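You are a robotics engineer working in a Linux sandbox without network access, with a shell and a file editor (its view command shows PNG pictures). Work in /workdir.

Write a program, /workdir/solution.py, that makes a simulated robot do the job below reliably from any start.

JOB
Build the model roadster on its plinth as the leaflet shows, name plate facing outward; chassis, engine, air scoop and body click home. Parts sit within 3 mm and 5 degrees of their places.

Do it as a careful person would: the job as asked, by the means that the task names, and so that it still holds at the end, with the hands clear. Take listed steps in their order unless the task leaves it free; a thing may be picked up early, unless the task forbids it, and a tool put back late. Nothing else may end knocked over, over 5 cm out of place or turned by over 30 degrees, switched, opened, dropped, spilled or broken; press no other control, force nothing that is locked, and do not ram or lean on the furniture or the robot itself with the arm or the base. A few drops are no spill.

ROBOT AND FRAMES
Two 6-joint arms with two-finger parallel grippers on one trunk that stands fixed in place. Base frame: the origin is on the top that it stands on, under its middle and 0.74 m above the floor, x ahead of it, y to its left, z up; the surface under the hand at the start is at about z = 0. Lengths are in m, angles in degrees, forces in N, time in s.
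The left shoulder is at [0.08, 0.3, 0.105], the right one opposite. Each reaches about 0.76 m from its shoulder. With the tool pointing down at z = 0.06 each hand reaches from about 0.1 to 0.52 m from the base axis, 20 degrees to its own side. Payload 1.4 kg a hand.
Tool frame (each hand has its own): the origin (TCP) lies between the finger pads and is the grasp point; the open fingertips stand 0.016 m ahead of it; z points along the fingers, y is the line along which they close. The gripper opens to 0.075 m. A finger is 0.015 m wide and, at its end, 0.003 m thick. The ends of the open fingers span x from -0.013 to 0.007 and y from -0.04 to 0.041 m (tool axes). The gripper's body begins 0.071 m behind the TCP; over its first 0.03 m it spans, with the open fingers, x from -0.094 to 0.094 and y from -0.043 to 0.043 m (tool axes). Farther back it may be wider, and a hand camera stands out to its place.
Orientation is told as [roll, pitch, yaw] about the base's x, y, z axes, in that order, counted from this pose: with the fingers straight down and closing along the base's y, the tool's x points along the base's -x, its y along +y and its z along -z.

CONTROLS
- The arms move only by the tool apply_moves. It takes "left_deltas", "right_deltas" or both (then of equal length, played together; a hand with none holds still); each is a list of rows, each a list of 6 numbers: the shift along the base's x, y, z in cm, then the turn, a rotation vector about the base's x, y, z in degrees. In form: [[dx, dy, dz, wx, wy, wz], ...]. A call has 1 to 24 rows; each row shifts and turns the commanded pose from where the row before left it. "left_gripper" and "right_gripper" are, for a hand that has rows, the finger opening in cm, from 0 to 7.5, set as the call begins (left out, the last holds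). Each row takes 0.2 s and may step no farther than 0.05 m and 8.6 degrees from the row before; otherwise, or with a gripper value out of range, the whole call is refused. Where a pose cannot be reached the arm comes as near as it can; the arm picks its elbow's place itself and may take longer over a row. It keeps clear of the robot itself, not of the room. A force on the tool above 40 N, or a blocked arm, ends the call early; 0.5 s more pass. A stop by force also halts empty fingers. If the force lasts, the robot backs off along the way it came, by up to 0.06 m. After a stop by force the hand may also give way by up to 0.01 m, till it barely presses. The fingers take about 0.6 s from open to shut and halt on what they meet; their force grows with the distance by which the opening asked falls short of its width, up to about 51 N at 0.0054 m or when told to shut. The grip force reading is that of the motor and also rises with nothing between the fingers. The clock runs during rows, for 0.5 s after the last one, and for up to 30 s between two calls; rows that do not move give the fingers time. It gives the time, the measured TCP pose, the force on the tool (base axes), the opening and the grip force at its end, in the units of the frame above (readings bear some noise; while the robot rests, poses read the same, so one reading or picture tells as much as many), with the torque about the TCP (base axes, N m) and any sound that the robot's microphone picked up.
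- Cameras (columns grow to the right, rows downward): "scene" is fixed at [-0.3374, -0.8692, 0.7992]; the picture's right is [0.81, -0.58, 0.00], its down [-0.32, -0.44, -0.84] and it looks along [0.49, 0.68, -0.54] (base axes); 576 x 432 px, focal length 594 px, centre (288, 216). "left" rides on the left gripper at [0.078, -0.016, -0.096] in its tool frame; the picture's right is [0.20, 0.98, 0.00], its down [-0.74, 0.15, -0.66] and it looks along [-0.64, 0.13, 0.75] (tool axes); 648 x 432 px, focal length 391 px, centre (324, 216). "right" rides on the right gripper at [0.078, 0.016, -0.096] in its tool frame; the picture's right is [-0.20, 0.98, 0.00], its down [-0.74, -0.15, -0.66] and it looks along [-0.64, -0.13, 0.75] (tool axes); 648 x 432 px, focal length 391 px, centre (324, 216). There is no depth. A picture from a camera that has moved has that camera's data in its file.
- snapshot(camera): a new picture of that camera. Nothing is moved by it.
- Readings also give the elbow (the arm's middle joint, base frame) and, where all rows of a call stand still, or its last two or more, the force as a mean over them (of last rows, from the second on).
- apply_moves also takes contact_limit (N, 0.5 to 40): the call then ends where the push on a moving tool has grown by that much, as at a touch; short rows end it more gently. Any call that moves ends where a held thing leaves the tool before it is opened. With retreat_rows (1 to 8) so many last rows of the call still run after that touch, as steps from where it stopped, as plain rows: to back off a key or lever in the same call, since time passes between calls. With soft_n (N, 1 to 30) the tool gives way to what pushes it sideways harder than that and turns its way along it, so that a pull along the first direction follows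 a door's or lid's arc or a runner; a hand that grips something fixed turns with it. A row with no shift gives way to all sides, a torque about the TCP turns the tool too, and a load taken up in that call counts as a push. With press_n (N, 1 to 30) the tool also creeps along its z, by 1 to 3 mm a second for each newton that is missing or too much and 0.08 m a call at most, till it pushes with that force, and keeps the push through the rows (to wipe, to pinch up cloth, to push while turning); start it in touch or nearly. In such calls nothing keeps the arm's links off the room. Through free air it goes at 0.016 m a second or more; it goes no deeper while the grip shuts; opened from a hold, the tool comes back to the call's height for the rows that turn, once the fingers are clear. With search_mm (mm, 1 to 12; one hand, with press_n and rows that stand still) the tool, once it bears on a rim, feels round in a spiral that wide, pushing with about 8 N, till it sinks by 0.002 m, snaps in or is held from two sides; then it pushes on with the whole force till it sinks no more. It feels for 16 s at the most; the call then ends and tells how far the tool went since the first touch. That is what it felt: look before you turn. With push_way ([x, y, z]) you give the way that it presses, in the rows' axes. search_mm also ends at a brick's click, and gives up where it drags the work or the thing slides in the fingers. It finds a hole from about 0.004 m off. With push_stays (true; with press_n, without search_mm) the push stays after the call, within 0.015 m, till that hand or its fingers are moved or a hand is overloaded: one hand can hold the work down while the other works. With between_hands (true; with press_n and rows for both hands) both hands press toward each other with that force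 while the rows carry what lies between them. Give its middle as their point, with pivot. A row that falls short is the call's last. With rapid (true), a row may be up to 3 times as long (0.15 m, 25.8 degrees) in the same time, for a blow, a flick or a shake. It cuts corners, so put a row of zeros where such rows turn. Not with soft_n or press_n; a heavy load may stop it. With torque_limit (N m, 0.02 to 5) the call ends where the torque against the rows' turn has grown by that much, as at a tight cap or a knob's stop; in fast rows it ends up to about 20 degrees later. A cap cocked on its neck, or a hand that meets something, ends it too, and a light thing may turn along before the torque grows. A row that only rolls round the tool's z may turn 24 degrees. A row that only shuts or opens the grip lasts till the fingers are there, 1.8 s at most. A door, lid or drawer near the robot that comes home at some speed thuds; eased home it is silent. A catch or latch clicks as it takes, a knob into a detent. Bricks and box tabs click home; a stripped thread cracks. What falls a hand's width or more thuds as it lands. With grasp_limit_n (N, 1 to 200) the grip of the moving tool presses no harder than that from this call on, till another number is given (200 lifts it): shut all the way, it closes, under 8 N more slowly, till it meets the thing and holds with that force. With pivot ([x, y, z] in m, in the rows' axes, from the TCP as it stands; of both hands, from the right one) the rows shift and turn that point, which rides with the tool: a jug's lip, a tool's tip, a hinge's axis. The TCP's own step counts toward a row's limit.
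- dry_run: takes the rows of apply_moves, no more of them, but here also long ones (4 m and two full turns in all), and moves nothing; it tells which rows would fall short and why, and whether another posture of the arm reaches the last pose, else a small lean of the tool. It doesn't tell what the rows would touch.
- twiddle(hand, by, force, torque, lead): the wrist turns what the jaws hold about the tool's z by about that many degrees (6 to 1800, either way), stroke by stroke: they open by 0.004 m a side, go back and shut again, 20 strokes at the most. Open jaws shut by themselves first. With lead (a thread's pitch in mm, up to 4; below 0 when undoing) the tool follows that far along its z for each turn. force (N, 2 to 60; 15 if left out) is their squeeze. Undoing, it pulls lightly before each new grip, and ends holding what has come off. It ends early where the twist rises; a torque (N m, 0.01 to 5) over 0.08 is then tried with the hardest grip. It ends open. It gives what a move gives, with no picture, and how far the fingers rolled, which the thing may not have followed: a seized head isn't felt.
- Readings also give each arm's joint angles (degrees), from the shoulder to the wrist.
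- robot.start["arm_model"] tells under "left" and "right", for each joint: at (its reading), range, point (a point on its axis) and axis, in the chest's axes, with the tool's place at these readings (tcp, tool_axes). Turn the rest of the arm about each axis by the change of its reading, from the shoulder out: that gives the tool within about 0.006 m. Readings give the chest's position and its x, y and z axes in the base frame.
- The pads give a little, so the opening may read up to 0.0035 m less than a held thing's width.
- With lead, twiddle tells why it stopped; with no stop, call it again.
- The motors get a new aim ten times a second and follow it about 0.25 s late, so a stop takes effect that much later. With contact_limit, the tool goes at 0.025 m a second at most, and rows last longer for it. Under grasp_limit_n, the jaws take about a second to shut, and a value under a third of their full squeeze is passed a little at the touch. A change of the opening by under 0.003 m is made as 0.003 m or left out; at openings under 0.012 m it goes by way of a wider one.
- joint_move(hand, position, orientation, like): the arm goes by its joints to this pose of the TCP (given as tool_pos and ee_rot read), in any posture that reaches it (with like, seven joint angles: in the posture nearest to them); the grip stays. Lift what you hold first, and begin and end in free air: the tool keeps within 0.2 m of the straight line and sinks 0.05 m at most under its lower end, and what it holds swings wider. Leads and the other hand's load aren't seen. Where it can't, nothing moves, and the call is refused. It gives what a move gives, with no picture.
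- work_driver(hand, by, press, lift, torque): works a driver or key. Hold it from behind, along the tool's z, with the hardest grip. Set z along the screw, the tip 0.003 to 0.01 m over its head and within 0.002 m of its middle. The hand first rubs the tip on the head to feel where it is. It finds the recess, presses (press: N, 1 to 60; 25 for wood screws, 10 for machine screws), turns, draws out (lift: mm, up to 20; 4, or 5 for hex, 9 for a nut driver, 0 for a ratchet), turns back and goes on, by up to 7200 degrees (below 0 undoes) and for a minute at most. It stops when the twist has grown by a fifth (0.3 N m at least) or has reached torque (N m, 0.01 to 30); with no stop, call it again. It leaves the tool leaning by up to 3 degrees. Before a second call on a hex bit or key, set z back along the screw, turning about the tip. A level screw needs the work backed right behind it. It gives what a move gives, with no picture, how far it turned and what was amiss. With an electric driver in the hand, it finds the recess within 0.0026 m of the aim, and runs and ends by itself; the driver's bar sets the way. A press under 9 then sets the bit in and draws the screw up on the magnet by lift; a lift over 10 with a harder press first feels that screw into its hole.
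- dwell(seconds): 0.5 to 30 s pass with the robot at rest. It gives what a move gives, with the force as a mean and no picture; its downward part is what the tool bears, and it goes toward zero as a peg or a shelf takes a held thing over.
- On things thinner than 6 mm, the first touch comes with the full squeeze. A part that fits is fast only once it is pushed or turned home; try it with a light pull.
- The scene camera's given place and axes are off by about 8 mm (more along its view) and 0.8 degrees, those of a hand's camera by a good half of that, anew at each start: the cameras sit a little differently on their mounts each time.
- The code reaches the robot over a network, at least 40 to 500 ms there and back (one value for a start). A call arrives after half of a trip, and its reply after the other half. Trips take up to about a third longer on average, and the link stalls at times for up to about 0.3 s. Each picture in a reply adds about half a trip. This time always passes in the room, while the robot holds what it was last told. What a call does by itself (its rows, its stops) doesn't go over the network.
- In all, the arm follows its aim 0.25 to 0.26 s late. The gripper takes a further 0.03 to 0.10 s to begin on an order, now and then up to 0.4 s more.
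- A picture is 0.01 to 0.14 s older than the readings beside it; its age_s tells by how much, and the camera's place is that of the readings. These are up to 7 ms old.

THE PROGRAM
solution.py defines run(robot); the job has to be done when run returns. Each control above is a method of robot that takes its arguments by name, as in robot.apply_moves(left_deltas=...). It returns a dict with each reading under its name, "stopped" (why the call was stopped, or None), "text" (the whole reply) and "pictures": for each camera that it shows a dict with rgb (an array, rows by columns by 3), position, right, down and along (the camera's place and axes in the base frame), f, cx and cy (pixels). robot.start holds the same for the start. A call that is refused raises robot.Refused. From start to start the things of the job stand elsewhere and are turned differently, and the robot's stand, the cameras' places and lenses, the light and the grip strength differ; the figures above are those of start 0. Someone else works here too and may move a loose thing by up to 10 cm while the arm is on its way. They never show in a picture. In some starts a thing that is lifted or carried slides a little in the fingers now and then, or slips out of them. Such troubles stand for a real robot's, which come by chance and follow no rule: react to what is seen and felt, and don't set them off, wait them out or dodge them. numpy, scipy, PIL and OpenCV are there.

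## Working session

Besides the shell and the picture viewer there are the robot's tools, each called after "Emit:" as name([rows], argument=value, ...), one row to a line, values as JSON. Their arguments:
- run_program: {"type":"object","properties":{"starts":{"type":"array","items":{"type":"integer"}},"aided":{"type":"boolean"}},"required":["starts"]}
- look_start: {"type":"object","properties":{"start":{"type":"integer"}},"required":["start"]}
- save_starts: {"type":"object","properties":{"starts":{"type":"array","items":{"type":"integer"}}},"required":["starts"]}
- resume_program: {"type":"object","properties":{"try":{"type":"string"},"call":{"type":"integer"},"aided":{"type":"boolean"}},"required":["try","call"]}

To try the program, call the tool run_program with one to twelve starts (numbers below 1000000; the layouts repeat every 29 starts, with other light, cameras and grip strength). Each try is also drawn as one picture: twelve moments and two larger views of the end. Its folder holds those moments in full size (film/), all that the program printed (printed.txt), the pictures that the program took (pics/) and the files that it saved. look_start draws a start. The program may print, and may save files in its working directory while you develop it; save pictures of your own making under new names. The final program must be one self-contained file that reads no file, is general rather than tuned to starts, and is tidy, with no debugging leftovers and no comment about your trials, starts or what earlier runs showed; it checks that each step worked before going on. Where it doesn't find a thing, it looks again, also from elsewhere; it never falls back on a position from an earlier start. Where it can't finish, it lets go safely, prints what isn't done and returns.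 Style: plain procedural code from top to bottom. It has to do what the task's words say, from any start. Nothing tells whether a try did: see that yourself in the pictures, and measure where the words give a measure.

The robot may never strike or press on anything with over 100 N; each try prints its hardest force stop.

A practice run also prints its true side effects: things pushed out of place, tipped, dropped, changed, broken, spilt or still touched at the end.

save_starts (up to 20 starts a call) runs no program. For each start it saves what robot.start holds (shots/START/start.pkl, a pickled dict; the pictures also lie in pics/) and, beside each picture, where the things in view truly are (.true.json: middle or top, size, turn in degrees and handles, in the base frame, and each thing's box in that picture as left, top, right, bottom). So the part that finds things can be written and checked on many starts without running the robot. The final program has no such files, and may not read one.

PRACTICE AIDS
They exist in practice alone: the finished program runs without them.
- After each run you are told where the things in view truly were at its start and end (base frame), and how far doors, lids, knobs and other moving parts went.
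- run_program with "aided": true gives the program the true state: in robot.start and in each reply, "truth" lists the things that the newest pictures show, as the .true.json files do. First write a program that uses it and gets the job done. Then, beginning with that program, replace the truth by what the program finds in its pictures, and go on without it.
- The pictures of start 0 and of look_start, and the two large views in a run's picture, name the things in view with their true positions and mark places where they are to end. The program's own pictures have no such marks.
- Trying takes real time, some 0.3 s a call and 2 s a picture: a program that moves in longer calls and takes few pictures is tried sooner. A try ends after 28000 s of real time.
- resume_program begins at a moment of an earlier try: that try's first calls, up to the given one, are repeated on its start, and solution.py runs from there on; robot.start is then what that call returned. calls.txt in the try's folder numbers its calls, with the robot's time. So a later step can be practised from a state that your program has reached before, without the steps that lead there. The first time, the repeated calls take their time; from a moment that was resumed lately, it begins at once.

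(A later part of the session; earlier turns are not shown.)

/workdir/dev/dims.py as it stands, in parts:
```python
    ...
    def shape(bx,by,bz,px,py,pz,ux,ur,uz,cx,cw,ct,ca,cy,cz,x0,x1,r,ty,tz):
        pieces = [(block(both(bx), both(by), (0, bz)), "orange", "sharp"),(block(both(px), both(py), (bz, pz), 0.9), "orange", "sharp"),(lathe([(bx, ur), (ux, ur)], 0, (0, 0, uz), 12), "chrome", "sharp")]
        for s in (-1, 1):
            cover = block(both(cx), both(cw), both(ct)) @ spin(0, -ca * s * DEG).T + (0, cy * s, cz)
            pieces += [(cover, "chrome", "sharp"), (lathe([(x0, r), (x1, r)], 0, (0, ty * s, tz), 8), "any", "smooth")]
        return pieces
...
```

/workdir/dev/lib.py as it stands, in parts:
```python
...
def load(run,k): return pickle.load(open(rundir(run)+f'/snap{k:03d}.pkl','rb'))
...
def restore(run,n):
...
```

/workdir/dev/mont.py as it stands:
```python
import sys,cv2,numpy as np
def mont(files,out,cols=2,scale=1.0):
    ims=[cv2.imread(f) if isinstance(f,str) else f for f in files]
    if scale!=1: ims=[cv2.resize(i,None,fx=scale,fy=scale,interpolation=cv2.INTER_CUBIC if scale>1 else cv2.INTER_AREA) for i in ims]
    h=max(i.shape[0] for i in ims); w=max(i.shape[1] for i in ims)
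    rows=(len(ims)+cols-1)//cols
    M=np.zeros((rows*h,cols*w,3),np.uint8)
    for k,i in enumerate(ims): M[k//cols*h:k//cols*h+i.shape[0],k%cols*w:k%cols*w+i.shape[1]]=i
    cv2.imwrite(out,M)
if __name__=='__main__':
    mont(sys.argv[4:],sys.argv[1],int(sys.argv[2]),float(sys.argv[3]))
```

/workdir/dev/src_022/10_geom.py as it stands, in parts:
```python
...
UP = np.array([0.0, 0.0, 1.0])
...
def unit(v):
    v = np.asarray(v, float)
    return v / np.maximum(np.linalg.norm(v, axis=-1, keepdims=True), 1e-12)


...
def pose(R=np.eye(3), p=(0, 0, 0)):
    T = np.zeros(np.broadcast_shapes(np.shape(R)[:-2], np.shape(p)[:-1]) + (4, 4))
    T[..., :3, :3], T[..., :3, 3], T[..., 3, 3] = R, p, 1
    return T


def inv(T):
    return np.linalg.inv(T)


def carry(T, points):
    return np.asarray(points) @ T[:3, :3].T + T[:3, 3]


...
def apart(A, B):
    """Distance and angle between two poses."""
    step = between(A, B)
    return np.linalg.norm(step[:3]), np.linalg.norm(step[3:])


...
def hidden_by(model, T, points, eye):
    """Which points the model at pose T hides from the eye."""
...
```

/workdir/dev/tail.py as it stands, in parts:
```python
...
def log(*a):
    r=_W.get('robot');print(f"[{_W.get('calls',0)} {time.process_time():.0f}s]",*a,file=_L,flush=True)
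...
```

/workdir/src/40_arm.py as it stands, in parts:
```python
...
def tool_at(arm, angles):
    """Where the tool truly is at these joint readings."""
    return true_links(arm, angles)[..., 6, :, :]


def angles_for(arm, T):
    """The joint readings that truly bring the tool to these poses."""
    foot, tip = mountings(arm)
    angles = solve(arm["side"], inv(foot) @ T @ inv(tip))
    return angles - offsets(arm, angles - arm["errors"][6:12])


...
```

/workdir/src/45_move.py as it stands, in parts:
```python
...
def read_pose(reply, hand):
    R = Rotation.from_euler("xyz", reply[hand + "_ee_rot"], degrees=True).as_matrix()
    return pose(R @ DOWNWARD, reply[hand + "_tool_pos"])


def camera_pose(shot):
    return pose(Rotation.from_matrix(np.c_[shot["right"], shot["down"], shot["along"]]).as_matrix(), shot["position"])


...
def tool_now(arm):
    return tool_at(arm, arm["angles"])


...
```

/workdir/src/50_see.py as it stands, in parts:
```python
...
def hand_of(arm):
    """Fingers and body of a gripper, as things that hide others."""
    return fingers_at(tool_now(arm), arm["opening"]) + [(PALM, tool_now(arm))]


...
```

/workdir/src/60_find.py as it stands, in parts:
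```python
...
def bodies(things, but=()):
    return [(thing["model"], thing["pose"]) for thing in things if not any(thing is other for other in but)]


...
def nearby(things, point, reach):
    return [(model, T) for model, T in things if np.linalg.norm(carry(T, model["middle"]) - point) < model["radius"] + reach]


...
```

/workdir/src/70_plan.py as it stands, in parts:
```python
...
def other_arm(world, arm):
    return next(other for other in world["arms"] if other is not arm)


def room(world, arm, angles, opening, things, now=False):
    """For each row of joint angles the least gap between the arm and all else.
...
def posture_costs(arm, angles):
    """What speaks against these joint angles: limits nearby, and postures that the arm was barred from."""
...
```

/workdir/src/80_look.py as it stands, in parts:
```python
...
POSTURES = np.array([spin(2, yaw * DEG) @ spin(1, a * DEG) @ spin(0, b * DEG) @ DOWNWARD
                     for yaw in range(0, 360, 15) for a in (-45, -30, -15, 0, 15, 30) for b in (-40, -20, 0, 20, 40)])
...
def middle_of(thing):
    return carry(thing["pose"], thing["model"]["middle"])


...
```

View /tmp/a.png

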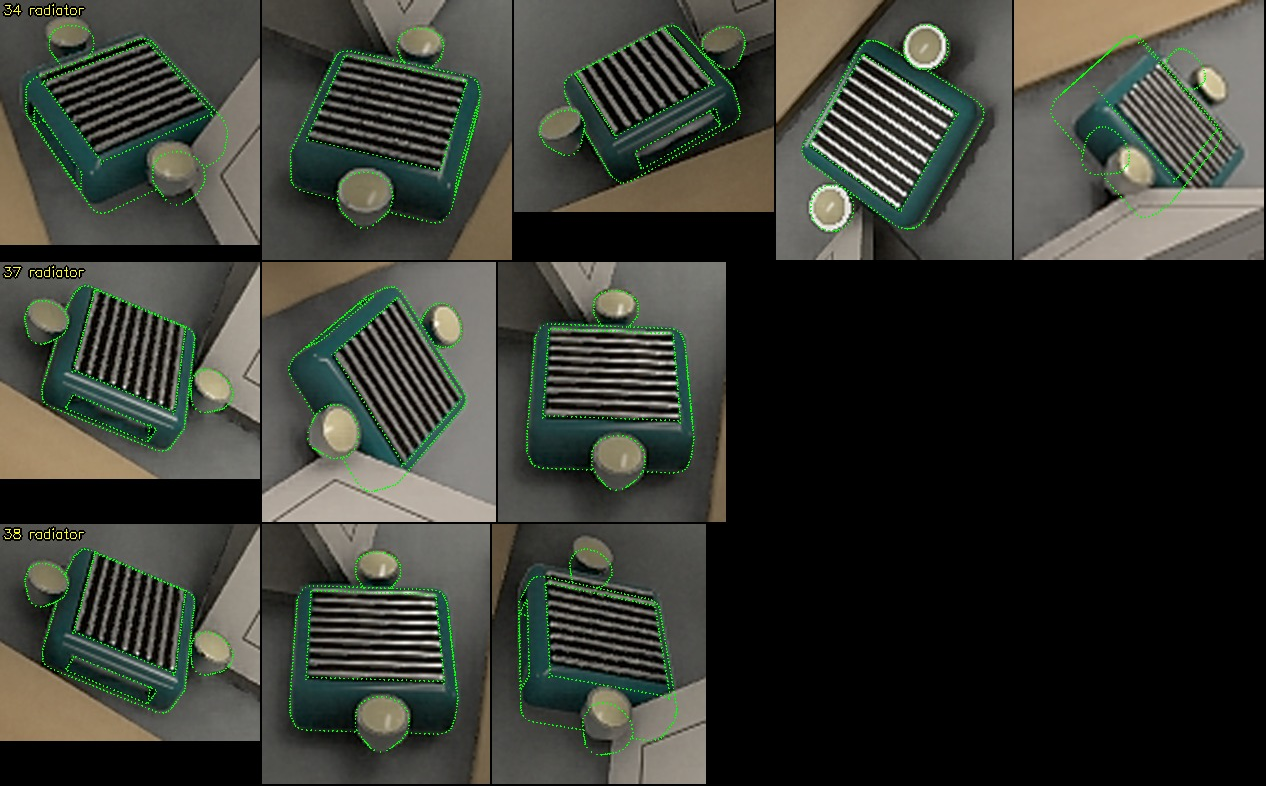

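```bash
cd /workdir; grep -v "every row" runs/025_start22/log.txt | awk '/DONE radiator/{f=1} f' | head -118 | cut -c1-150 | grep -v "refit plinth"
```

```text
[228 47s] DONE radiator
[235 50s] inspect air scoop #43 [442. 234.  11.] yaw 70 up [-0.1, 0.98, 0.16] [(0.94, 0), (0.94, 90), (0.83, 179), (0.81, 178)] 2.5
[239 53s] inspect air scoop #44 [441. 235.  11.] yaw 68 up [-0.11, 0.99, 0.11] [(0.94, 0), (0.89, 172), (0.88, 92), (0.87, 179)] 4.3
[239 131s] PLAN air scoop left ('lay-by', (array([366., 320.,  13.]), 'yaw', 69, 'up', [0.0, 1.0, 0.0])) width 22 tilt 22 15 cost 35.3
[241 132s]   refit air scoop #45 0.57 [-0.3  0.5 -0.1  0.4  0.1  1. ]
[245 132s]   gripped 21.4 of 22.2 [ 0.1  0.6  0.8 -0.3 -0.3 -0.2]
[248 132s]   load #46 0.44 [-3.9 -0.1 -0.   0.2  3.5 -0.2]
[250 133s]   load #47 0.51 [ 1.2 -0.2  0.  -0.3 11.9  0.2]
[263 134s] inspect air scoop #48 [368. 321.  14.] yaw -109 up [0.0, -0.0, 1.0] [(1.46, 0), (0.88, 179), (0.86, 178), (0.79, 90)] 2.6
[263 135s] PLAN air scoop left final width 22 tilt 7 7 cost 1.1
[265 135s]   refit air scoop #49 0.68 [ 1.7 -0.2 -0.1  0.1  0.2  0.1]
[270 135s]   gripped 21.1 of 22.2 [ 0.2  0.4 -0.  -0.1 -0.1 -0. ]
[273 135s]   load #50 0.72 [-1.2  0.1 -0.  -0.1  6.6  0.1]
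[277 135s]   load #51 0.84 [-0.  -0.  -0.   0.   0.2 -0.1]
[279 136s]   load #53 0.74 [-0.  -0.   0.  -0.   0.1  0. ]
[282 137s]   hover [ 0.4 -0.4  7.7 -0.1  0.   0. ]
[283 137s]   down 0 0 [ 0.2  0.2  2.7 -0.2 -0.3  0. ] 21.1
[284 137s]   down 3 0 [ 0.1  0.2  2.7 -0.2 -0.2  0. ] 21.1
[285 137s]   down 7 0 [ 0.1  0.3  2.   0.  -0.  -0.1] 21.1
[286 137s]   down 12 0 [-0.4  0.5  1.2  0.3  0.4 -0.1] 21.1
[287 137s]   down 17 0 [-0.8  0.7  0.5  0.1  0.2 -0.1] 21.1
[288 137s]   down 22 0 [-1.8  1.2 -1.2  0.2  0.5 -0.1] 21.1
[289 137s]   down 27 0 [-2.7  1.8 -2.9  0.3  0.7 -0.1] 21.1
[290 137s]   down 33 0 [-4.2  2.1 -7.7  0.5  0.5 -0.3] 21.1
[291 137s]   down 1 0 [ 0.3  0.   2.3 -0.5 -1.2 -0.1] 21.1
[295 137s]   load #55 0.8 [ 0.1 -0.1  0.  -0.  -4.9  0.1]
[297 139s]   load2 #58 0.75 [ 1.3  0.1 -1.9  0.2  4.7 -0.1]
[299 139s]   hover [ 0.4 -0.   7.5  0.  -0.  -0.1]
[300 139s]   down 0 0 [ 0.3  0.2  4.6  0.  -0.  -0. ] 21.1
[301 139s]   down 3 0 [-0.1  0.5  2.4  0.1  0.  -0. ] 21.1
[302 139s]   down 7 0 [-0.4  0.6  0.8  0.2  0.2  0.1] 21.1
[303 139s]   down 12 0 [-0.7  0.8 -0.8  0.   0.1  0.2] 21.1
[304 139s]   down 17 0 [-1.   0.5 -1.7  0.1  0.2  0.2] 21.1
[305 139s]   down 22 0 [-1.6  0.7 -2.5  0.2  0.4  0.1] 21.1
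[306 139s]   down 27 0 [-3.4  1.5 -4.9  0.3  0.5  0.1] 21.1
[307 139s]   down 33 0 [-4.7  2.  -9.4  0.4  0.7  0. ] 21.1
[308 139s]   down 1 0 [-1.1 -0.3  0.8 -0.9 -1.1  0. ] 21.1
[311 139s]   load #59 0.73 [-0.  -0.1  0.1  0.1 -0.1 -0.1]
[313 141s]   load2 #62 0.73 [ 0.1  0.  -0.1  0.1 -0.5 -0.1]
[314 141s]   hover [-0.3  0.3  7.9 -0.3 -0.  -0.2]
[315 141s]   down 0 0 [ 0.1 -0.1  4.3 -0.2  0.  -0.1] 21.1
[316 141s]   down 3 0 [-0.1 -0.   1.8  0.1  0.4  0.1] 21.1
[317 141s]   down 7 0 [-0.5  0.1  0.3  0.1  0.4  0.2] 21.1
[318 141s]   down 12 0 [-0.9 -0.1 -0.4 -0.   0.3  0.1] 21.1
[319 141s]   down 17 0 [-1.5 -0.5 -1.6  0.1  0.5  0. ] 21.1
[320 141s]   down 22 0 [-1.8 -0.4 -2.5  0.1  0.4 -0. ] 21.1
[321 141s]   down 27 0 [-3.7  0.4 -4.7  0.4  0.8 -0. ] 21.1
[322 141s]   down 33 0 [-5.4  1.1 -9.7  0.6  1.  -0.1] 21.1
[323 141s]   down 1 0 [-1.2 -0.9  0.5 -0.6 -1.1  0.1] 21.1
[326 141s]   load #63 0.76 [-0.1 -0.   0.   0.1  0.1 -0.1]
[328 143s]   load2 #66 0.75 [ 0.1  0.1 -0.1  0.1 -0.2 -0.2]
[330 143s]   hover [ 0.2 -0.6  8.1 -0.1  0.1  0.1]
[331 143s]   down 0 0 [-0.  -0.9  4.2  0.1  0.   0. ] 21.1
[332 143s]   down 3 0 [-0.4 -0.2  1.9  0.3  0.2  0. ] 21.1
[333 143s]   down 7 0 [-0.8  0.2  0.1  0.4  0.3  0. ] 21.1
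[334 143s]   down 12 0 [-0.7  0.2 -0.9  0.5  0.4  0. ] 21.1
[335 143s]   down 17 0 [-1.   0.2 -1.5  0.5  0.5  0. ] 21.1
[336 143s]   down 22 0 [-2.3 -0.5 -2.4  0.2  0.3 -0.2] 21.1
[337 143s]   down 27 0 [-3.7  0.7 -6.4  0.7  0.8 -0.2] 21.1
[338 143s]   down 33 0 [-4.4  1.  -9.5  0.3  0.5 -0.2] 21.1
[339 143s]   down 1 0 [-1.2 -1.1  0.9 -0.7 -0.9 -0.2] 21.1
[342 144s]   load #67 0.73 [-0.1 -0.  -0.  -0.2 -0.3  0.2]
[344 145s]   load2 #70 0.75 [ 0.1 -0.  -0.2 -0.1 -0.7  0.1]
[346 145s]   hover [-1.3  0.3  7.5  0.1  0.   0. ]
[347 145s]   down 0 0 [-0.4 -0.5  2.2 -0.  -0.1  0.1] 21.1
[348 145s]   down 3 0 [-0.6 -0.3  2.2  0.  -0.1  0.1] 21.1
[349 145s]   down 7 0 [-0.8 -0.1  0.9  0.2  0.1  0.1] 21.1
[350 145s]   down 12 0 [-1.3 -0.2 -0.6  0.3  0.2  0. ] 21.1
[351 146s]    !! ['heard: snap'] None
[351 146s]   down 17 0 [-1.8 -0.1 -1.6  0.3  0.4  0. ] 21.1
[352 146s]   down 1 0 [-1.2 -0.7  0.8  0.1  0.2  0. ] 21.1
[357 146s] DONE air scoop
[366 148s] inspect seat #71 [342. -87.  22.] yaw -153 up [0.01, 0.0, 1.0] [(1.44, 0), (0.8, 178), (0.59, 67), (0.3, 179)] 2.7
[366 148s] PLAN seat left final width 7 tilt 15 14 cost 1.0
[368 149s]   refit seat #72 0.76 [-0.3 -0.3 -0.  -0.1 -0.3 -1.1]
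[372 149s]   gripped 6.1 of 7.0 [ 0.4  0.  -0.1 -0.2 -0.2 -0.1]
[375 149s]   load #73 0.74 [-1.8 -0.  -0.1  0.2 -5.9  0.1]
[378 149s]   load #74 0.71 [ 0.5  0.  -0.1  0.2 -1.8  0.1]
[380 150s]   load #76 0.68 [-0.  -0.1 -0.   0.1 -0.1  0.1]
[382 151s]   load #78 0.69 [ 0.3  0.  -0.   0.1 -0.8  0. ]
[384 152s]   load #80 0.64 [-0.1  0.  -0.   0.1  0.3  0.1]
[385 152s]   hover [-0.1 -0.5  8.6 -0.2  0.1 -0.2]
[386 152s]   down 0 0 [ 0.2 -0.   3.   0.  -0.  -0.1] 6.1
[387 152s]   down 3 0 [ 0.1  0.1  2.9  0.  -0.  -0. ] 6.1
[388 152s]   down 6 0 [ 0.2  0.1  2.4 -0.  -0.1 -0. ] 6.1
[389 152s]   down 1 0 [ 0.   0.2  3.1 -0.  -0.2 -0. ] 6.1
[394 153s]   check #83 [0.5799999833106995, 0.44999998807907104] [-2.2  1.4 -0.1  2.2 -4.1 -1.8]
[398 154s]   check #85 [0.44999998807907104, 0.3700000047683716] [-1.2  1.4 -1.5  2.6 -1.  -1.4]
[403 155s]   check #87 [0.41999998688697815, 0.3799999952316284] [-1.   1.5 -1.6  2.9  1.9 -1.8]
[412 157s] inspect seat #88 [382. 110.  68.] yaw -6 up [0.12, 0.0, 0.99] [(0.29, 0), (0.28, 92), (0.16, 41), (0.15, 19)] 1.3
[420 159s] inspect seat #89 [382. 110.  67.] yaw -5 up [0.08, 0.02, 1.0] [(0.28, 0), (0.19, 28), (0.16, 139), (-0.06, 177)] 2.3
[420 160s] PLAN seat left final width 20 tilt 12 7 cost 1.8
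[422 160s]   refit seat #90 0.5 [-0.3 -5.1 -0.   0.4 -0.   3.6]
[430 160s]   gripped 5.8 of 19.6 [ 1.5 -0.   0.6 -0.   0.1  0.1]
[444 161s] inspect seat #91 [372.  96.  47.] yaw -21 up [-0.02, 0.02, -1.0] [(0.2, 0), (0.2, 179), (0.11, 109), (0.05, 101)] 1.1
[452 162s] inspect seat #92 [ 411. -328.   11.] yaw 0 up [0.0, 1.0, 0.0] [(1.35, 0), (0.87, 179), (0.55, 120), (0.37, 179)] 2.6
[452 169s] PLAN seat none
[491 181s] survey [('chass', 323, 344), ('coach', 328, -189), ('plint', 361, 80), ('leafl', 569, 73), ('body', 216, -157), ('name ', 406, -238), ('spa
[503 184s] inspect seat #93 [373.  93.  69.] yaw -84 up [-0.08, 0.12, 0.99] [(0.15, 0), (0.15, 155), (0.13, 140), (0.07, 158)] 1.5
[512 185s] inspect seat #94 [ 411. -328.   11.] yaw 0 up [0.0, 1.0, 0.0] [(1.35, 0), (0.86, 179), (0.54, 119), (0.39, 179)] 2.6
[512 188s] PLAN seat right ('lay-by', (array([289., 275.,  22.]), 'yaw', 137, 'up', [0.0, 0.0, 1.0])) width 7 tilt 37 52 cost 13.1
```

```bash
cd /workdir/dev; cat > show.py <<'E'
import sys,glob,cv2,numpy as np
# show.py run cols size n...   overlay pictures of a run
r,cols,size=sys.argv[1],int(sys.argv[2]),int(sys.argv[3]);d=sorted(glob.glob(f'/workdir/runs/{r}'))[0]
ims=[cv2.imread(f'{d}/o/{int(n):03d}.jpg') for n in sys.argv[4:]]
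ims=[cv2.resize(i,None,fx=size/i.shape[0],fy=size/i.shape[0],interpolation=cv2.INTER_AREA) for i in ims]
rows=[[]]
for i in ims:
    if sum(j.shape[1] for j in rows[-1])+i.shape[1]>cols and rows[-1]: rows.append([])
    rows[-1].append(i)
rows=[np.hstack(r) for r in rows];w=max(r.shape[1] for r in rows)
cv2.imwrite('/tmp/a.png',np.vstack([np.pad(r,((0,2),(0,w-r.shape[1]),(0,0))) for r in rows]))
E
python show.py 025_start22 1500 330 72 73 74 80 81 83 85 87 88
```

```text
(no output)
```

View /tmp/a.png

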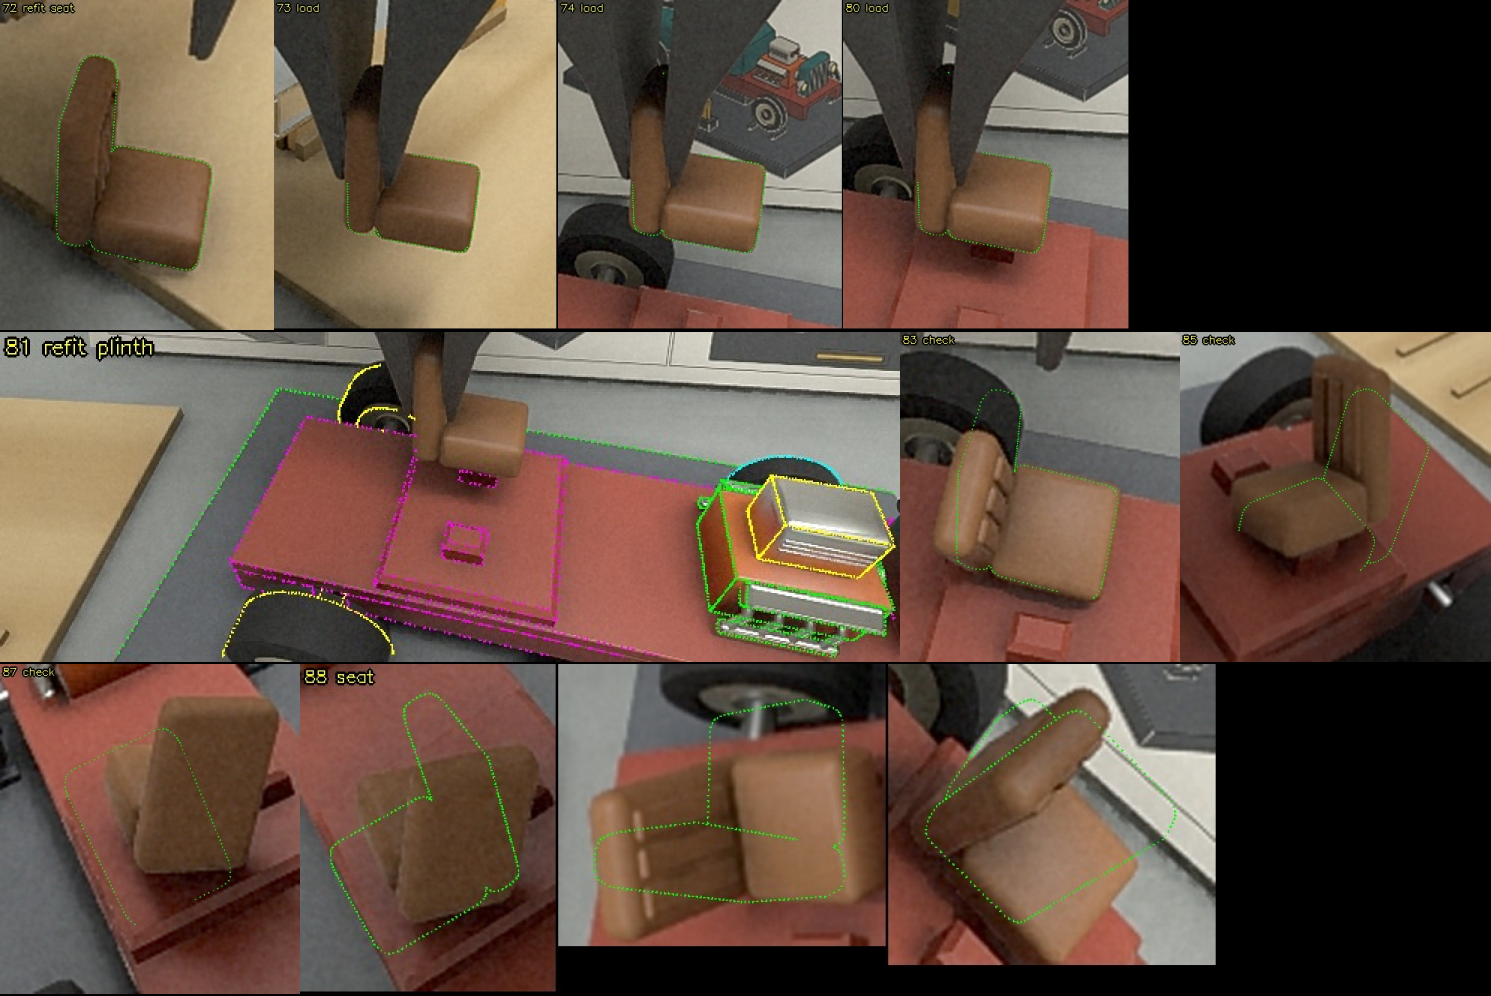

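```bash
cd /workdir; grep -v "every row" runs/025_start17/log.txt | awk '/DONE radiator/{f=1} f' | head -150 | cut -c1-150 | grep -v "refit plinth\|down [23]\.\?5\? [57]\|down 1 0\|down 0 0" | head -70; grep -A14 "PLAN name" runs/025_start9/log.txt | cut -c1-120
```

```text
[280 61s] DONE radiator
[287 64s] inspect air scoop #57 [408. 298.   7.] yaw -33 up [0.02, -1.0, -0.03] [(0.2, 0), (0.19, 177), (0.16, 90), (0.15, 117)] 2.5
[320 80s] survey [('chass', 285, 344), ('coach', 286, -190), ('plint', 227, 102), ('leafl', 524, 61), ('body', 173, -81), ('name ', 363, -241), ('spar
[331 84s] inspect air scoop #58 [405. 300.   8.] yaw -90 up [0.02, -0.97, 0.24] [(0.44, 0), (0.25, 81), (0.18, 179), (0.17, 179)] 2.5
[331 93s] PLAN air scoop left ('lay-by', (array([353., 310.,  13.]), 'yaw', 178, 'up', [0.0, -1.0, 0.0])) width 22 tilt 21 7 cost 16.7
[333 93s]   refit air scoop #59 0.36 [ 1.6 -0.8  0.   0.3  0.1  0.4]
[338 93s]   gripped 25.2 of 22.2 [-0.4  0.4  0.4 -0.  -0.2  0. ]
[352 96s] inspect air scoop #60 [411. 299.   7.] yaw -49 up [-0.0, 1.0, -0.0] [(0.58, 0), (0.37, 169), (0.08, 144), (-0.04, 179)] 2.8
[352 98s] PLAN air scoop none
[386 110s] survey [('chass', 285, 344), ('coach', 286, -190), ('plint', 227, 102), ('leafl', 524, 61), ('body', 174, -81), ('name ', 364, -242), ('spa
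[397 113s] inspect air scoop #61 [410. 299.   8.] yaw -119 up [0.0, -0.0, 1.0] [(0.26, 0), (0.23, 89), (0.21, 149), (0.19, 178)] 2.5
[401 115s] inspect air scoop #62 [411. 300.   7.] yaw -134 up [-0.0, -0.0, 1.0] [(0.25, 0), (0.14, 177), (0.13, 168), (0.12, 177)] 4.2
[401 116s] PLAN air scoop left final width 14 tilt 7 7 cost 3.0
[403 116s]   refit air scoop #63 0.42 [ 3.3 -1.   0.  -0.1  0.2  6.9]
[408 116s]   gripped 14.0 of 13.8 [ 0.1 -0.6 -1.2  0.1 -0.1  0. ]
[411 116s]   load #64 0.46 [-1.5  0.5 -0.1 -0.  -0.5  0.2]
[413 117s]   load #65 0.52 [-0.1 -0.3 -0.   0.1  1.3 -0.1]
[416 118s]   load #67 0.59 [-0.  -0.3 -0.   0.2  0.2 -0.1]
[418 119s]   hover [0.2 0.4 7.5 0.3 0.1 0.1]
[420 119s]   down 3 0 [ 1.3 -1.8  3.6 -0.   0.1 -0.1] 14.0
[423 119s]   down 2.5 10 [-0.4  0.2  4.4  0.2 -0.2  0.1] 14.0
[428 119s]   load #69 0.6 [ 0.  -0.1 -0.   0.   0.5 -0.1]
[430 120s]   hover [-0.4  0.3  7.8  0.   0.1  0.1]
[432 120s]   down 3 0 [ 0.4 -0.   3.8 -0.1 -0.2  0.1] 14.0
[435 120s]   down 2.5 10 [ 0.8  2.1  4.6  0.3 -0.2 -0.4] 14.0
[440 120s]   load #71 0.59 [ 0.   0.1  0.  -0.   0.3  0.2]
[442 121s]   hover [ 0.2  0.7  8.3 -0.2  0.   0.2]
[444 121s]   down 3 0 [ 0.9  0.   4.5 -0.1 -0.4 -0.1] 14.0
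[447 121s]   down 2.5 10 [-0.2  1.7  4.5 -0.1 -0.4 -0.4] 14.0
[448 121s]   down 9 0 [ 0.8  1.9  3.9  0.2 -0.5 -0.4] 14.0
[449 121s]   down 17 0 [ 1.6  1.9  3.5  0.2 -0.6 -0.3] 14.0
[454 122s]   load #73 0.6 [-0.  -0.1  0.   0.1 -0.   0. ]
[456 123s]   hover [ 1.  -0.3  7.6  0.1 -0.2 -0.1]
[458 123s]   down 3 0 [ 0.5 -0.9  3.9 -0.2 -0.2 -0.1] 14.0
[461 123s]   down 2.5 10 [-0.5 -2.8  4.5 -0.2 -0.4 -0.4] 14.0
[466 124s]   load #75 0.6 [-0.1 -0.1  0.   0.1 -0.1 -0. ]
[468 125s]   hover [-1.3  0.8  7.4  0.1  0.1 -0. ]
[470 125s]   down 3 0 [-1.  -0.5  4.4 -0.  -0.  -0. ] 14.0
[473 125s]   down 2.5 10 [ 0.1  1.2  4.5 -0.3 -0.4 -0.2] 14.0
[477 125s]   load #77 0.59 [ 0.  -0.1  0.  -0.   0.2 -0. ]
[480 126s]   hover [0.6 1.2 7.5 0.2 0.1 0.1]
[482 126s]   down 3 0 [ 0.5 -0.9  4.7 -0.1 -0.2 -0.2] 14.0
[485 126s]   down 2.5 10 [-1.5  0.6  4.2  0.3  0.1 -0.4] 14.0
[486 126s]   down 9 0 [-1.  -0.1  3.8 -0.1 -0.2 -0.3] 14.0
[487 126s]   down 17 0 [-0.4 -0.3  3.3 -0.1 -0.3 -0.2] 14.0
[491 127s]   load #79 0.61 [-0.   0.   0.   0.1 -0.1 -0. ]
[492 128s]   hover [-0.1 -1.8  8.  -0.2 -0.1 -0.2]
[494 128s]   down 3 0 [-0.4 -1.7  4.  -0.1 -0.1  0.1] 14.0
[497 128s]   down 2.5 10 [ 1.1 -0.6  4.3  0.2  0.5  0.2] 14.0
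[501 128s]   load #81 0.57 [ 0.  -0.   0.  -0.1  0.4  0. ]
[504 129s]   hover [-1.2  1.   7.1  0.1  0.2 -0. ]
[506 129s]   down 3 0 [-0.7  0.7  4.7 -0.1 -0.1 -0. ] 14.0
[509 129s]   down 2.5 10 [ 1.9  0.3  4.3  0.  -0.  -0.3] 14.0
[514 130s]   load #83 0.48 [ 0.   0.4 -0.  -0.  -1.9  0.3]
[558 139s] survey [('chass', 281, 346), ('coach', 286, -190), ('plint', 228, 102), ('leafl', 524, 61), ('body', 173, -81), ('name ', 363, -242), ('spa
[565 140s] inspect air scoop #84 [270. 553.   8.] yaw 168 up [-0.0, 0.0, 1.0] [(-0.12, 0), (-0.16, 179), (-0.18, 178), (-0.19, 90)] 2.7
[601 149s] survey [('chass', 281, 346), ('coach', 286, -190), ('plint', 228, 102), ('leafl', 524, 61), ('body', 174, -80), ('name ', 363, -242), ('spa
[610 151s] inspect air scoop #85 [406. 299.   7.] yaw -141 up [0.0, -1.0, 0.0] [(1.36, 0), (0.57, 179), (0.57, 179), (0.49, 179)] 2.5
[610 156s] PLAN air scoop left ('lay-by', (array([353., 303.,  13.]), 'yaw', -166, 'up', [0.0, -1.0, 0.0])) width 15 tilt 7 7 cost 19.6
[614 156s]   refit air scoop #86 0.43 [ 0.2  1.6  0.  -0.2  0.1 -0.4]
[621 156s]   gripped 14.0 of 15.0 [ 0.5 -0.8 -0.2 -0.1  0.3  0.2]
[624 157s]   load #87 0.56 [ 1.1  0.  -0.   0.1  0.9  0.1]
[626 157s]   load #88 0.55 [0.2 0.  0.  0.1 1.6 0. ]
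[641 158s] inspect air scoop #89 [352. 302.  14.] yaw -166 up [0.0, -1.0, 0.0] [(1.45, 0), (0.97, 179), (0.79, 179), (0.78, 179)] 2.5
[641 159s] PLAN air scoop left final width 22 tilt 37 52 cost 9.5
[644 159s]   refit air scoop #90 0.51 [0.2 0.1 0.  0.2 0.1 0.6]
[650 159s]   gripped 21.0 of 22.2 [ 0.3  0.1  2.3 -0.2 -0.  -0.1]
[653 159s]   load #91 0.57 [-0.2 -0.   0.  -0.1 -3.3  0.3]
[657 160s]   load #92 0.78 [ 0.2 -0.1  0.1  0.1 -0.5 -0.1]
[660 160s]   load #94 0.79 [-0.1 -0.   0.  -0.1  1.6  0.1]
[539 129s] PLAN name plate right final width 4 tilt 14 14 cost 1.6
[541 129s]   refit name plate #118 0.7 [-0.4  0.6  0.1 -0.1  0.  -0.2]
[547 129s]   gripped 3.1 of 4.0 [-0.7  0.2 -0.9 -0.1  0.2 -0.1]
[555 130s]   refit plinth #119 0.57 [ 0.3  0.3 -0.   0.5 -0.3 -0.5]
[558 132s]   refit plinth #120 0.58 [ 0.4 -0.1  0.8 -0.1 -0.2  0. ]
[561 133s]   hover [ 0.4  0.3 12.1 -0.1 -0.   0. ]
[562 133s]   down 0 0 [ 0.6  0.7  5.8  0.  -0.1  0. ] 3.1
[563 133s]   down 3 0 [-0.6  0.1  1.2 -0.5  0.5  0. ] 3.1
[564 133s]   down 6 0 [-2.2  0.3 -2.1  0.   0.8  0. ] 3.1
[565 133s]   down 1 0 [-1.1  0.4 -0.8  0.2  0.1  0. ] 3.1
[570 134s]   refit plinth #121 0.57 [-0.8  0.5 -0.8  0.2  0.   0.1]
[570 134s]   check #122 [0.9100000262260437, 0.8799999952316284] [ 0.2  1.8  1.3  3.1 -0.7 -0.1]
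[570 134s] DONE name plate
[572 134s]   refit plinth #123 0.6 [ 0.2  0.4  0.5 -0.2 -0.1  0.4]
[572 134s]   check #124 [0.75, 0.36000001430511475] [-0.3  0.4 -1.6 -2.  -0.4  0.7]
```

```bash
cd /workdir/dev; python show.py 025_start17 1600 250 57 58 59 60 61 62 63 64 67 85 86; cat > v1.py <<'E'
from lib import *
import time
# side view feasibility at a load dump
def setup(r,n):
    d,w,pics=restore(r,n);arm=pics[0]['arm'];arm.update(angles=pics[0]['angles'],opening=pics[0]['opening'])
    th=min((t for t in w['things'] if t['kind']==d['kind'] and not t['built']),key=lambda t:apart(t['pose'],d['T'])[0]);th['pose']=d['T']
    arm.update(load=th,held=inv(tool_now(arm))@d['T'])
    o=other_arm(w,arm)
    if 'mount' not in o:
        st=pickle.load(open(f"/workdir/shots/0/start.pkl",'rb'));o['mount']=inv(read_pose(st,o['hand']))@camera_pose(st['pictures'][o['hand']])
    return d,w,arm,th
if __name__=='__main__':
  for a in sys.argv[1:]:
    r,n=a.split(':');d,w,holder,thing=setup(r,int(n));arm=other_arm(w,holder);point=middle_of(thing)
    others = nearby(bodies(w["things"], [thing]) + hand_of(holder), point, 0.1);probes = carry(thing["pose"], thing["model"]["spot"][:12]) + 0.004 * UP
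    ray = arm["mount"][:3, :3] @ unit([0, -0.22, 1]);to_eye = -POSTURES @ ray;across = np.abs(to_eye @ tool_now(holder)[:3, 1])
    print(a,holder['hand'],point,tool_now(holder)[:3,:3].T)
    for reach in (.18,.25,.32):
        angles = angles_for(arm, pose(POSTURES, point - POSTURES @ (arm["mount"][:3, 3] + ray * reach)))
        ok=np.flatnonzero(np.isfinite(posture_costs(arm,angles)));ac=[k for k in ok if across[k]>.4]
        hid=np.array([np.any([hidden_by(m,T,probes,point+to_eye[k]*reach) for m,T in others],0).mean() for k in ok])
        rm=np.array([room(w,arm,angles[k][None],.075,bodies(w['things']),True)[0] for k in ok]);z=tool_at(arm,angles[ok])[:,2,3]
        A=across[ok]>.4
        print(' reach',reach,'reachable',len(ok),'across',A.sum(),'unhid',(A&(hid<=.5)).sum(),'room',(A&(rm>.015)).sum(),'z',(A&(z>.065)).sum(),'all',(A&(hid<=.5)&(rm>.015)&(z>.065)).sum(),'| any dir',((hid<=.5)&(rm>.015)&(z>.065)).sum(), 'min hid',hid[A&(rm>.015)].min(initial=9))
E
python v1.py 025_start17:67 025_start22:80 025_start2:$(grep -m1 -A12 "PLAN engine" ../runs/025_start2/log.txt | grep load | tail -1 | sed -E 's/.*#([0-9]+).*/\1/')
```

```text
025_start17:67 left [0.177 0.1   0.077] [[-0.98   0.163  0.115]
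 [ 0.164  0.987 -0.007]
 [-0.114  0.012 -0.993]]
 reach 0.18 reachable 211 across 159 unhid 20 room 0 z 159 all 0 | any dir 0 min hid 9.0
 reach 0.25 reachable 168 across 139 unhid 12 room 7 z 139 all 0 | any dir 0 min hid 0.6666666666666666
 reach 0.32 reachable 120 across 109 unhid 9 room 35 z 109 all 0 | any dir 0 min hid 0.6666666666666666
025_start22:80 left [0.384 0.106 0.076] [[-0.987  0.125 -0.105]
 [ 0.125  0.992  0.005]
 [ 0.105 -0.008 -0.994]]
 reach 0.18 reachable 158 across 107 unhid 105 room 0 z 107 all 0 | any dir 0 min hid 9.0
 reach 0.25 reachable 138 across 97 unhid 96 room 23 z 97 all 23 | any dir 23 min hid 0.08333333333333333
 reach 0.32 reachable 113 across 85 unhid 84 room 72 z 85 all 72 | any dir 79 min hid 0.08333333333333333
025_start2:31 left [0.297 0.112 0.065] [[ 0.907  0.421  0.019]
 [ 0.421 -0.907  0.009]
 [ 0.021 -0.    -1.   ]]
 reach 0.18 reachable 182 across 98 unhid 25 room 0 z 98 all 0 | any dir 0 min hid 9.0
 reach 0.25 reachable 162 across 87 unhid 24 room 0 z 87 all 0 | any dir 0 min hid 9.0
 reach 0.32 reachable 118 across 61 unhid 19 room 26 z 61 all 15 | any dir 19 min hid 0.16666666666666666
```

View /tmp/a.png

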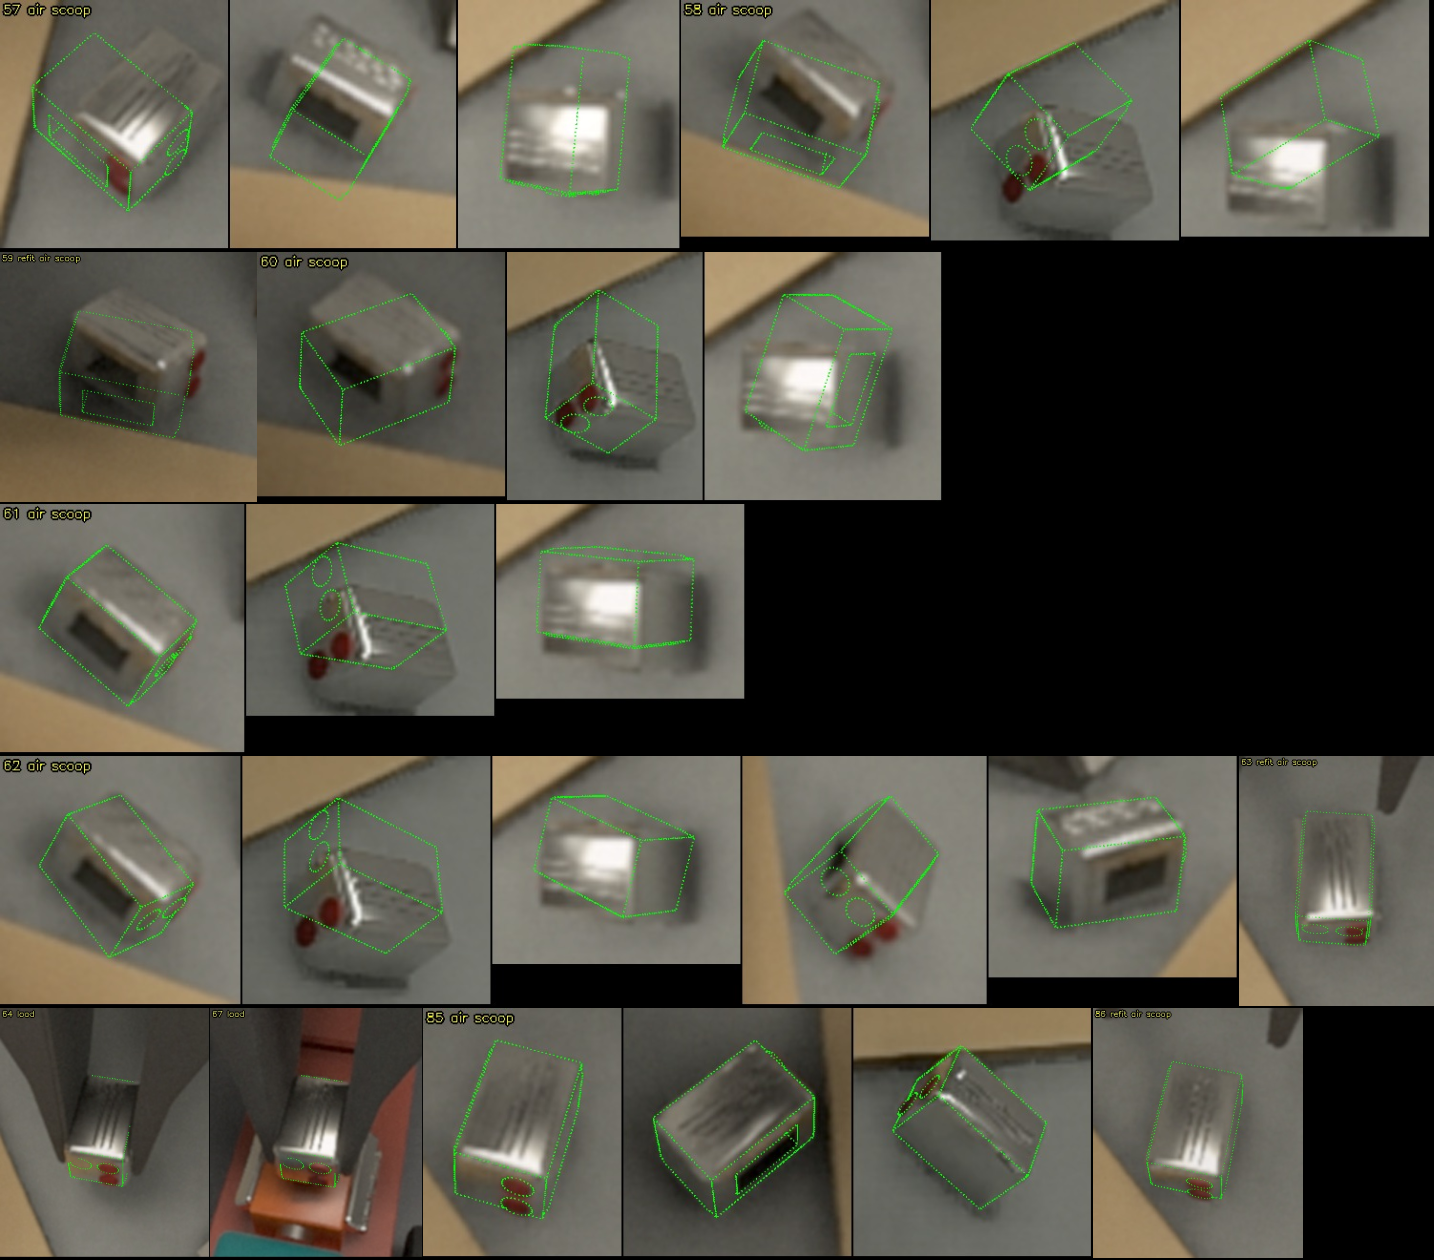

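```bash
cd /workdir; for f in runs/022*/log.txt runs/025*/log.txt; do grep -v "every row" $f | awk '/PLAN/{k=$4} /heard: snap/{getline; if($3=="down") print k,$4,$5}'; done | sort | uniq -c; cat dev/s2.py; for f in runs/025*/log.txt; do grep -v "every row" $f | awk -v f=$f '/PLAN/{k=$4} /down 3 0/{a=$0} /down 6 0/{b=$0} /down 1 0/{c=$0} /down [23]\.?5? (5|7|10)/{w=$0} /PLAN/{w=""} /DONE (seat|radi|spare|wind|name)/{gsub(/.*down/,"",a);gsub(/.*down/,"",w);gsub(/.*down/,"",c); print substr(f,15,3),k,a,"|",w,"|",c}'; done | sed -E 's/\[ *([-0-9.]+) +([-0-9.]+) +([-0-9.]+)[^]]*\] [0-9.]+/\3/g' | sort -k2,2 | column -c 200
```

```text
      2 air 12 0
     11 air 17 0
      1 air 22 0
      2 body 17 0
      9 body 22 0
      2 body 27 0
      1 chassis 12 0
      5 chassis 17 0
     10 chassis 22 0
      1 chassis 27 0
      1 engine 12 0
     10 engine 17 0
      6 engine 22 0
from lib import *
import time,re
def redo(r,n,show=False):
    d,w,pics=restore(r,n);c=[t for t in w['things'] if t['kind']==d['kind'] and not t['built']];th=min(c,key=lambda t:apart(t['pose'],d['T0'])[0]);others=[t for t in w['things'] if t is not th];m=th['model']
    t=time.time();f=examine(th,pics,others);T=f[0][2]
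    riv=[(round(float(a),2),int(gap_between(m,B,T)[1]/DEG)) for a,_,B in f if gap_between(m,B,T)[1]>30*DEG][:2]
    print(r,n,d['kind'][:9],len(pics),(carry(T,m['middle'])/MM).round(),round(heading(T)/DEG),T[2,:3].round(2),round(float(f[0][0]),2),riv,f'{time.time()-t:.1f}s')
    return [overlay(p,[(m,T)],230,pad=10) for p in pics] if show else []
if __name__=='__main__':
  for r in sys.argv[2:]:
    cnt=0
    for l in open(rundir(r)+'/log.txt'):
        mm=re.search(r'inspect ('+sys.argv[1]+r')[a-z ]* #(\d+)',l)
        if mm and (cnt:=cnt+1)<3: redo(r,int(mm[2]))bash: column: command not found
```

```bash
cd /workdir; cat > dev/h5.py <<'E'
import re,glob,sys,collections
R=collections.defaultdict(list)
for r in sys.argv[1:]:
  for f in sorted(glob.glob(f'/workdir/runs/{r}*/log.txt')):
    k=None;seq=[]
    for l in open(f):
        if 'PLAN' in l: k=l.split()[3];seq=[];two=''
        if 'load2' in l: two='+'
        if ' hover' in l: seq=[]
        m=re.search(r'down ([\d.]+) (\d+) \[ *(\S+) +(\S+) +(\S+)',l)
        if m and m[1] not in('0',): seq.append(('w' if m[2]!='0' else '')+str(float(m[5])))
        if 'check' in l and seq: R[k].append(f.split('start')[1].split('/')[0]+two+':'+'/'.join(seq));seq=[]
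for k,v in R.items(): print(k,'  '.join(v))
E
python dev/h5.py 025
```

```text
rear 0:-0.8/-1.0/-0.8  10:-1.5/-2.0/-1.3  17:-1.2/-1.5/-1.1  17:-0.3/-0.6/-0.2  18:-1.4/-2.2/-1.5  2:-0.7/-2.6/-2.2  21:-1.8/-2.2/-1.4  22:0.0/-0.7/0.2  25:-0.8/-1.5/-0.8  3:-0.6/-1.5/-1.0  9:-0.8/-1.5/-0.2
front 0:-0.2/-0.6/-0.3  10:-0.5/-1.5/-0.7  17:1.4/1.1/1.4  18:-0.4/-0.8/-0.2  2:-1.0/-1.5/-1.0  21:-1.1/-1.9/-1.0  22:0.1/-1.0/0.1  25:-1.0/-1.9/-0.8  3:-1.9/-2.6/-1.7  9:-1.2/-3.1/-2.8
radiator 0:-0.6/-1.0/0.0  10:5.6/w1.0/-1.7/-1.2  17:-0.1/-1.8/-1.4  2:4.5/w0.0/-2.0/-1.5  21:5.7/w0.3/-0.7/0.6  22:0.7/-1.7/-1.3  25:6.2/w-0.5/-1.3/-0.6  3:-0.7/-1.5/-0.8  9:-2.3/-2.7/-2.3
seat 0:0.2/-0.0/0.5  0:1.1/0.9/1.3  10:6.1/w5.4/w1.8/-0.3/-0.1  10:2.4/1.6/2.0  17:5.1/w5.7/w1.2/-0.5/-0.2  17:-0.3/-0.9/-0.3  2:-0.1/-0.8/-0.0  2:-1.0/-1.3/-0.6  21:3.0/-1.4/-1.0  21+:6.0/w2.3/1.4/1.8  22:2.9/2.4/3.1  25:-2.5/-2.9/-2.3  25:1.3/-0.3/-0.4  3:5.2/w0.8/0.1/0.9  3:-0.2/-0.8/-0.0  9:-0.4/-1.0/-0.6  9:4.7/w4.2/w0.3/-0.8/-0.1
spare 0:-0.3/-0.8/0.2  10:8.0/w0.2/-1.4/-0.7  17:4.9/w6.1/w2.7/1.8/2.6  2:5.9/w6.5/w1.2/-0.7/-0.1  21:-0.8/-1.2/-0.7  25:6.8/w-0.4/-1.5/-0.9  3:-0.9/-1.3/-0.8  9:-2.1/-2.4/-1.9
windscreen 0:0.5/-0.0/0.1  10+:9.6/w1.9/-1.3/-0.7  17:8.6/w8.4/w8.1/w2.9/-0.9/-0.2  2+:-1.0/-1.5/-0.6  21+:8.7/w1.4/-1.0/-0.5  25+:8.9/w7.8/w8.3/w0.7/-1.4/-0.7  3+:1.5/1.2/1.9  9+:2.7/0.4/1.1
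name 0:1.1/0.8/1.3  10+:-1.0/-1.2/-0.6  17:6.9/w0.8/0.2/1.0  2+:-0.3/-1.0/-0.5  21+:-0.5/-0.9/-0.4  25+:-0.6/-1.2/-0.2  3+:0.7/0.2/1.0  9:1.2/-2.1/-0.8
```

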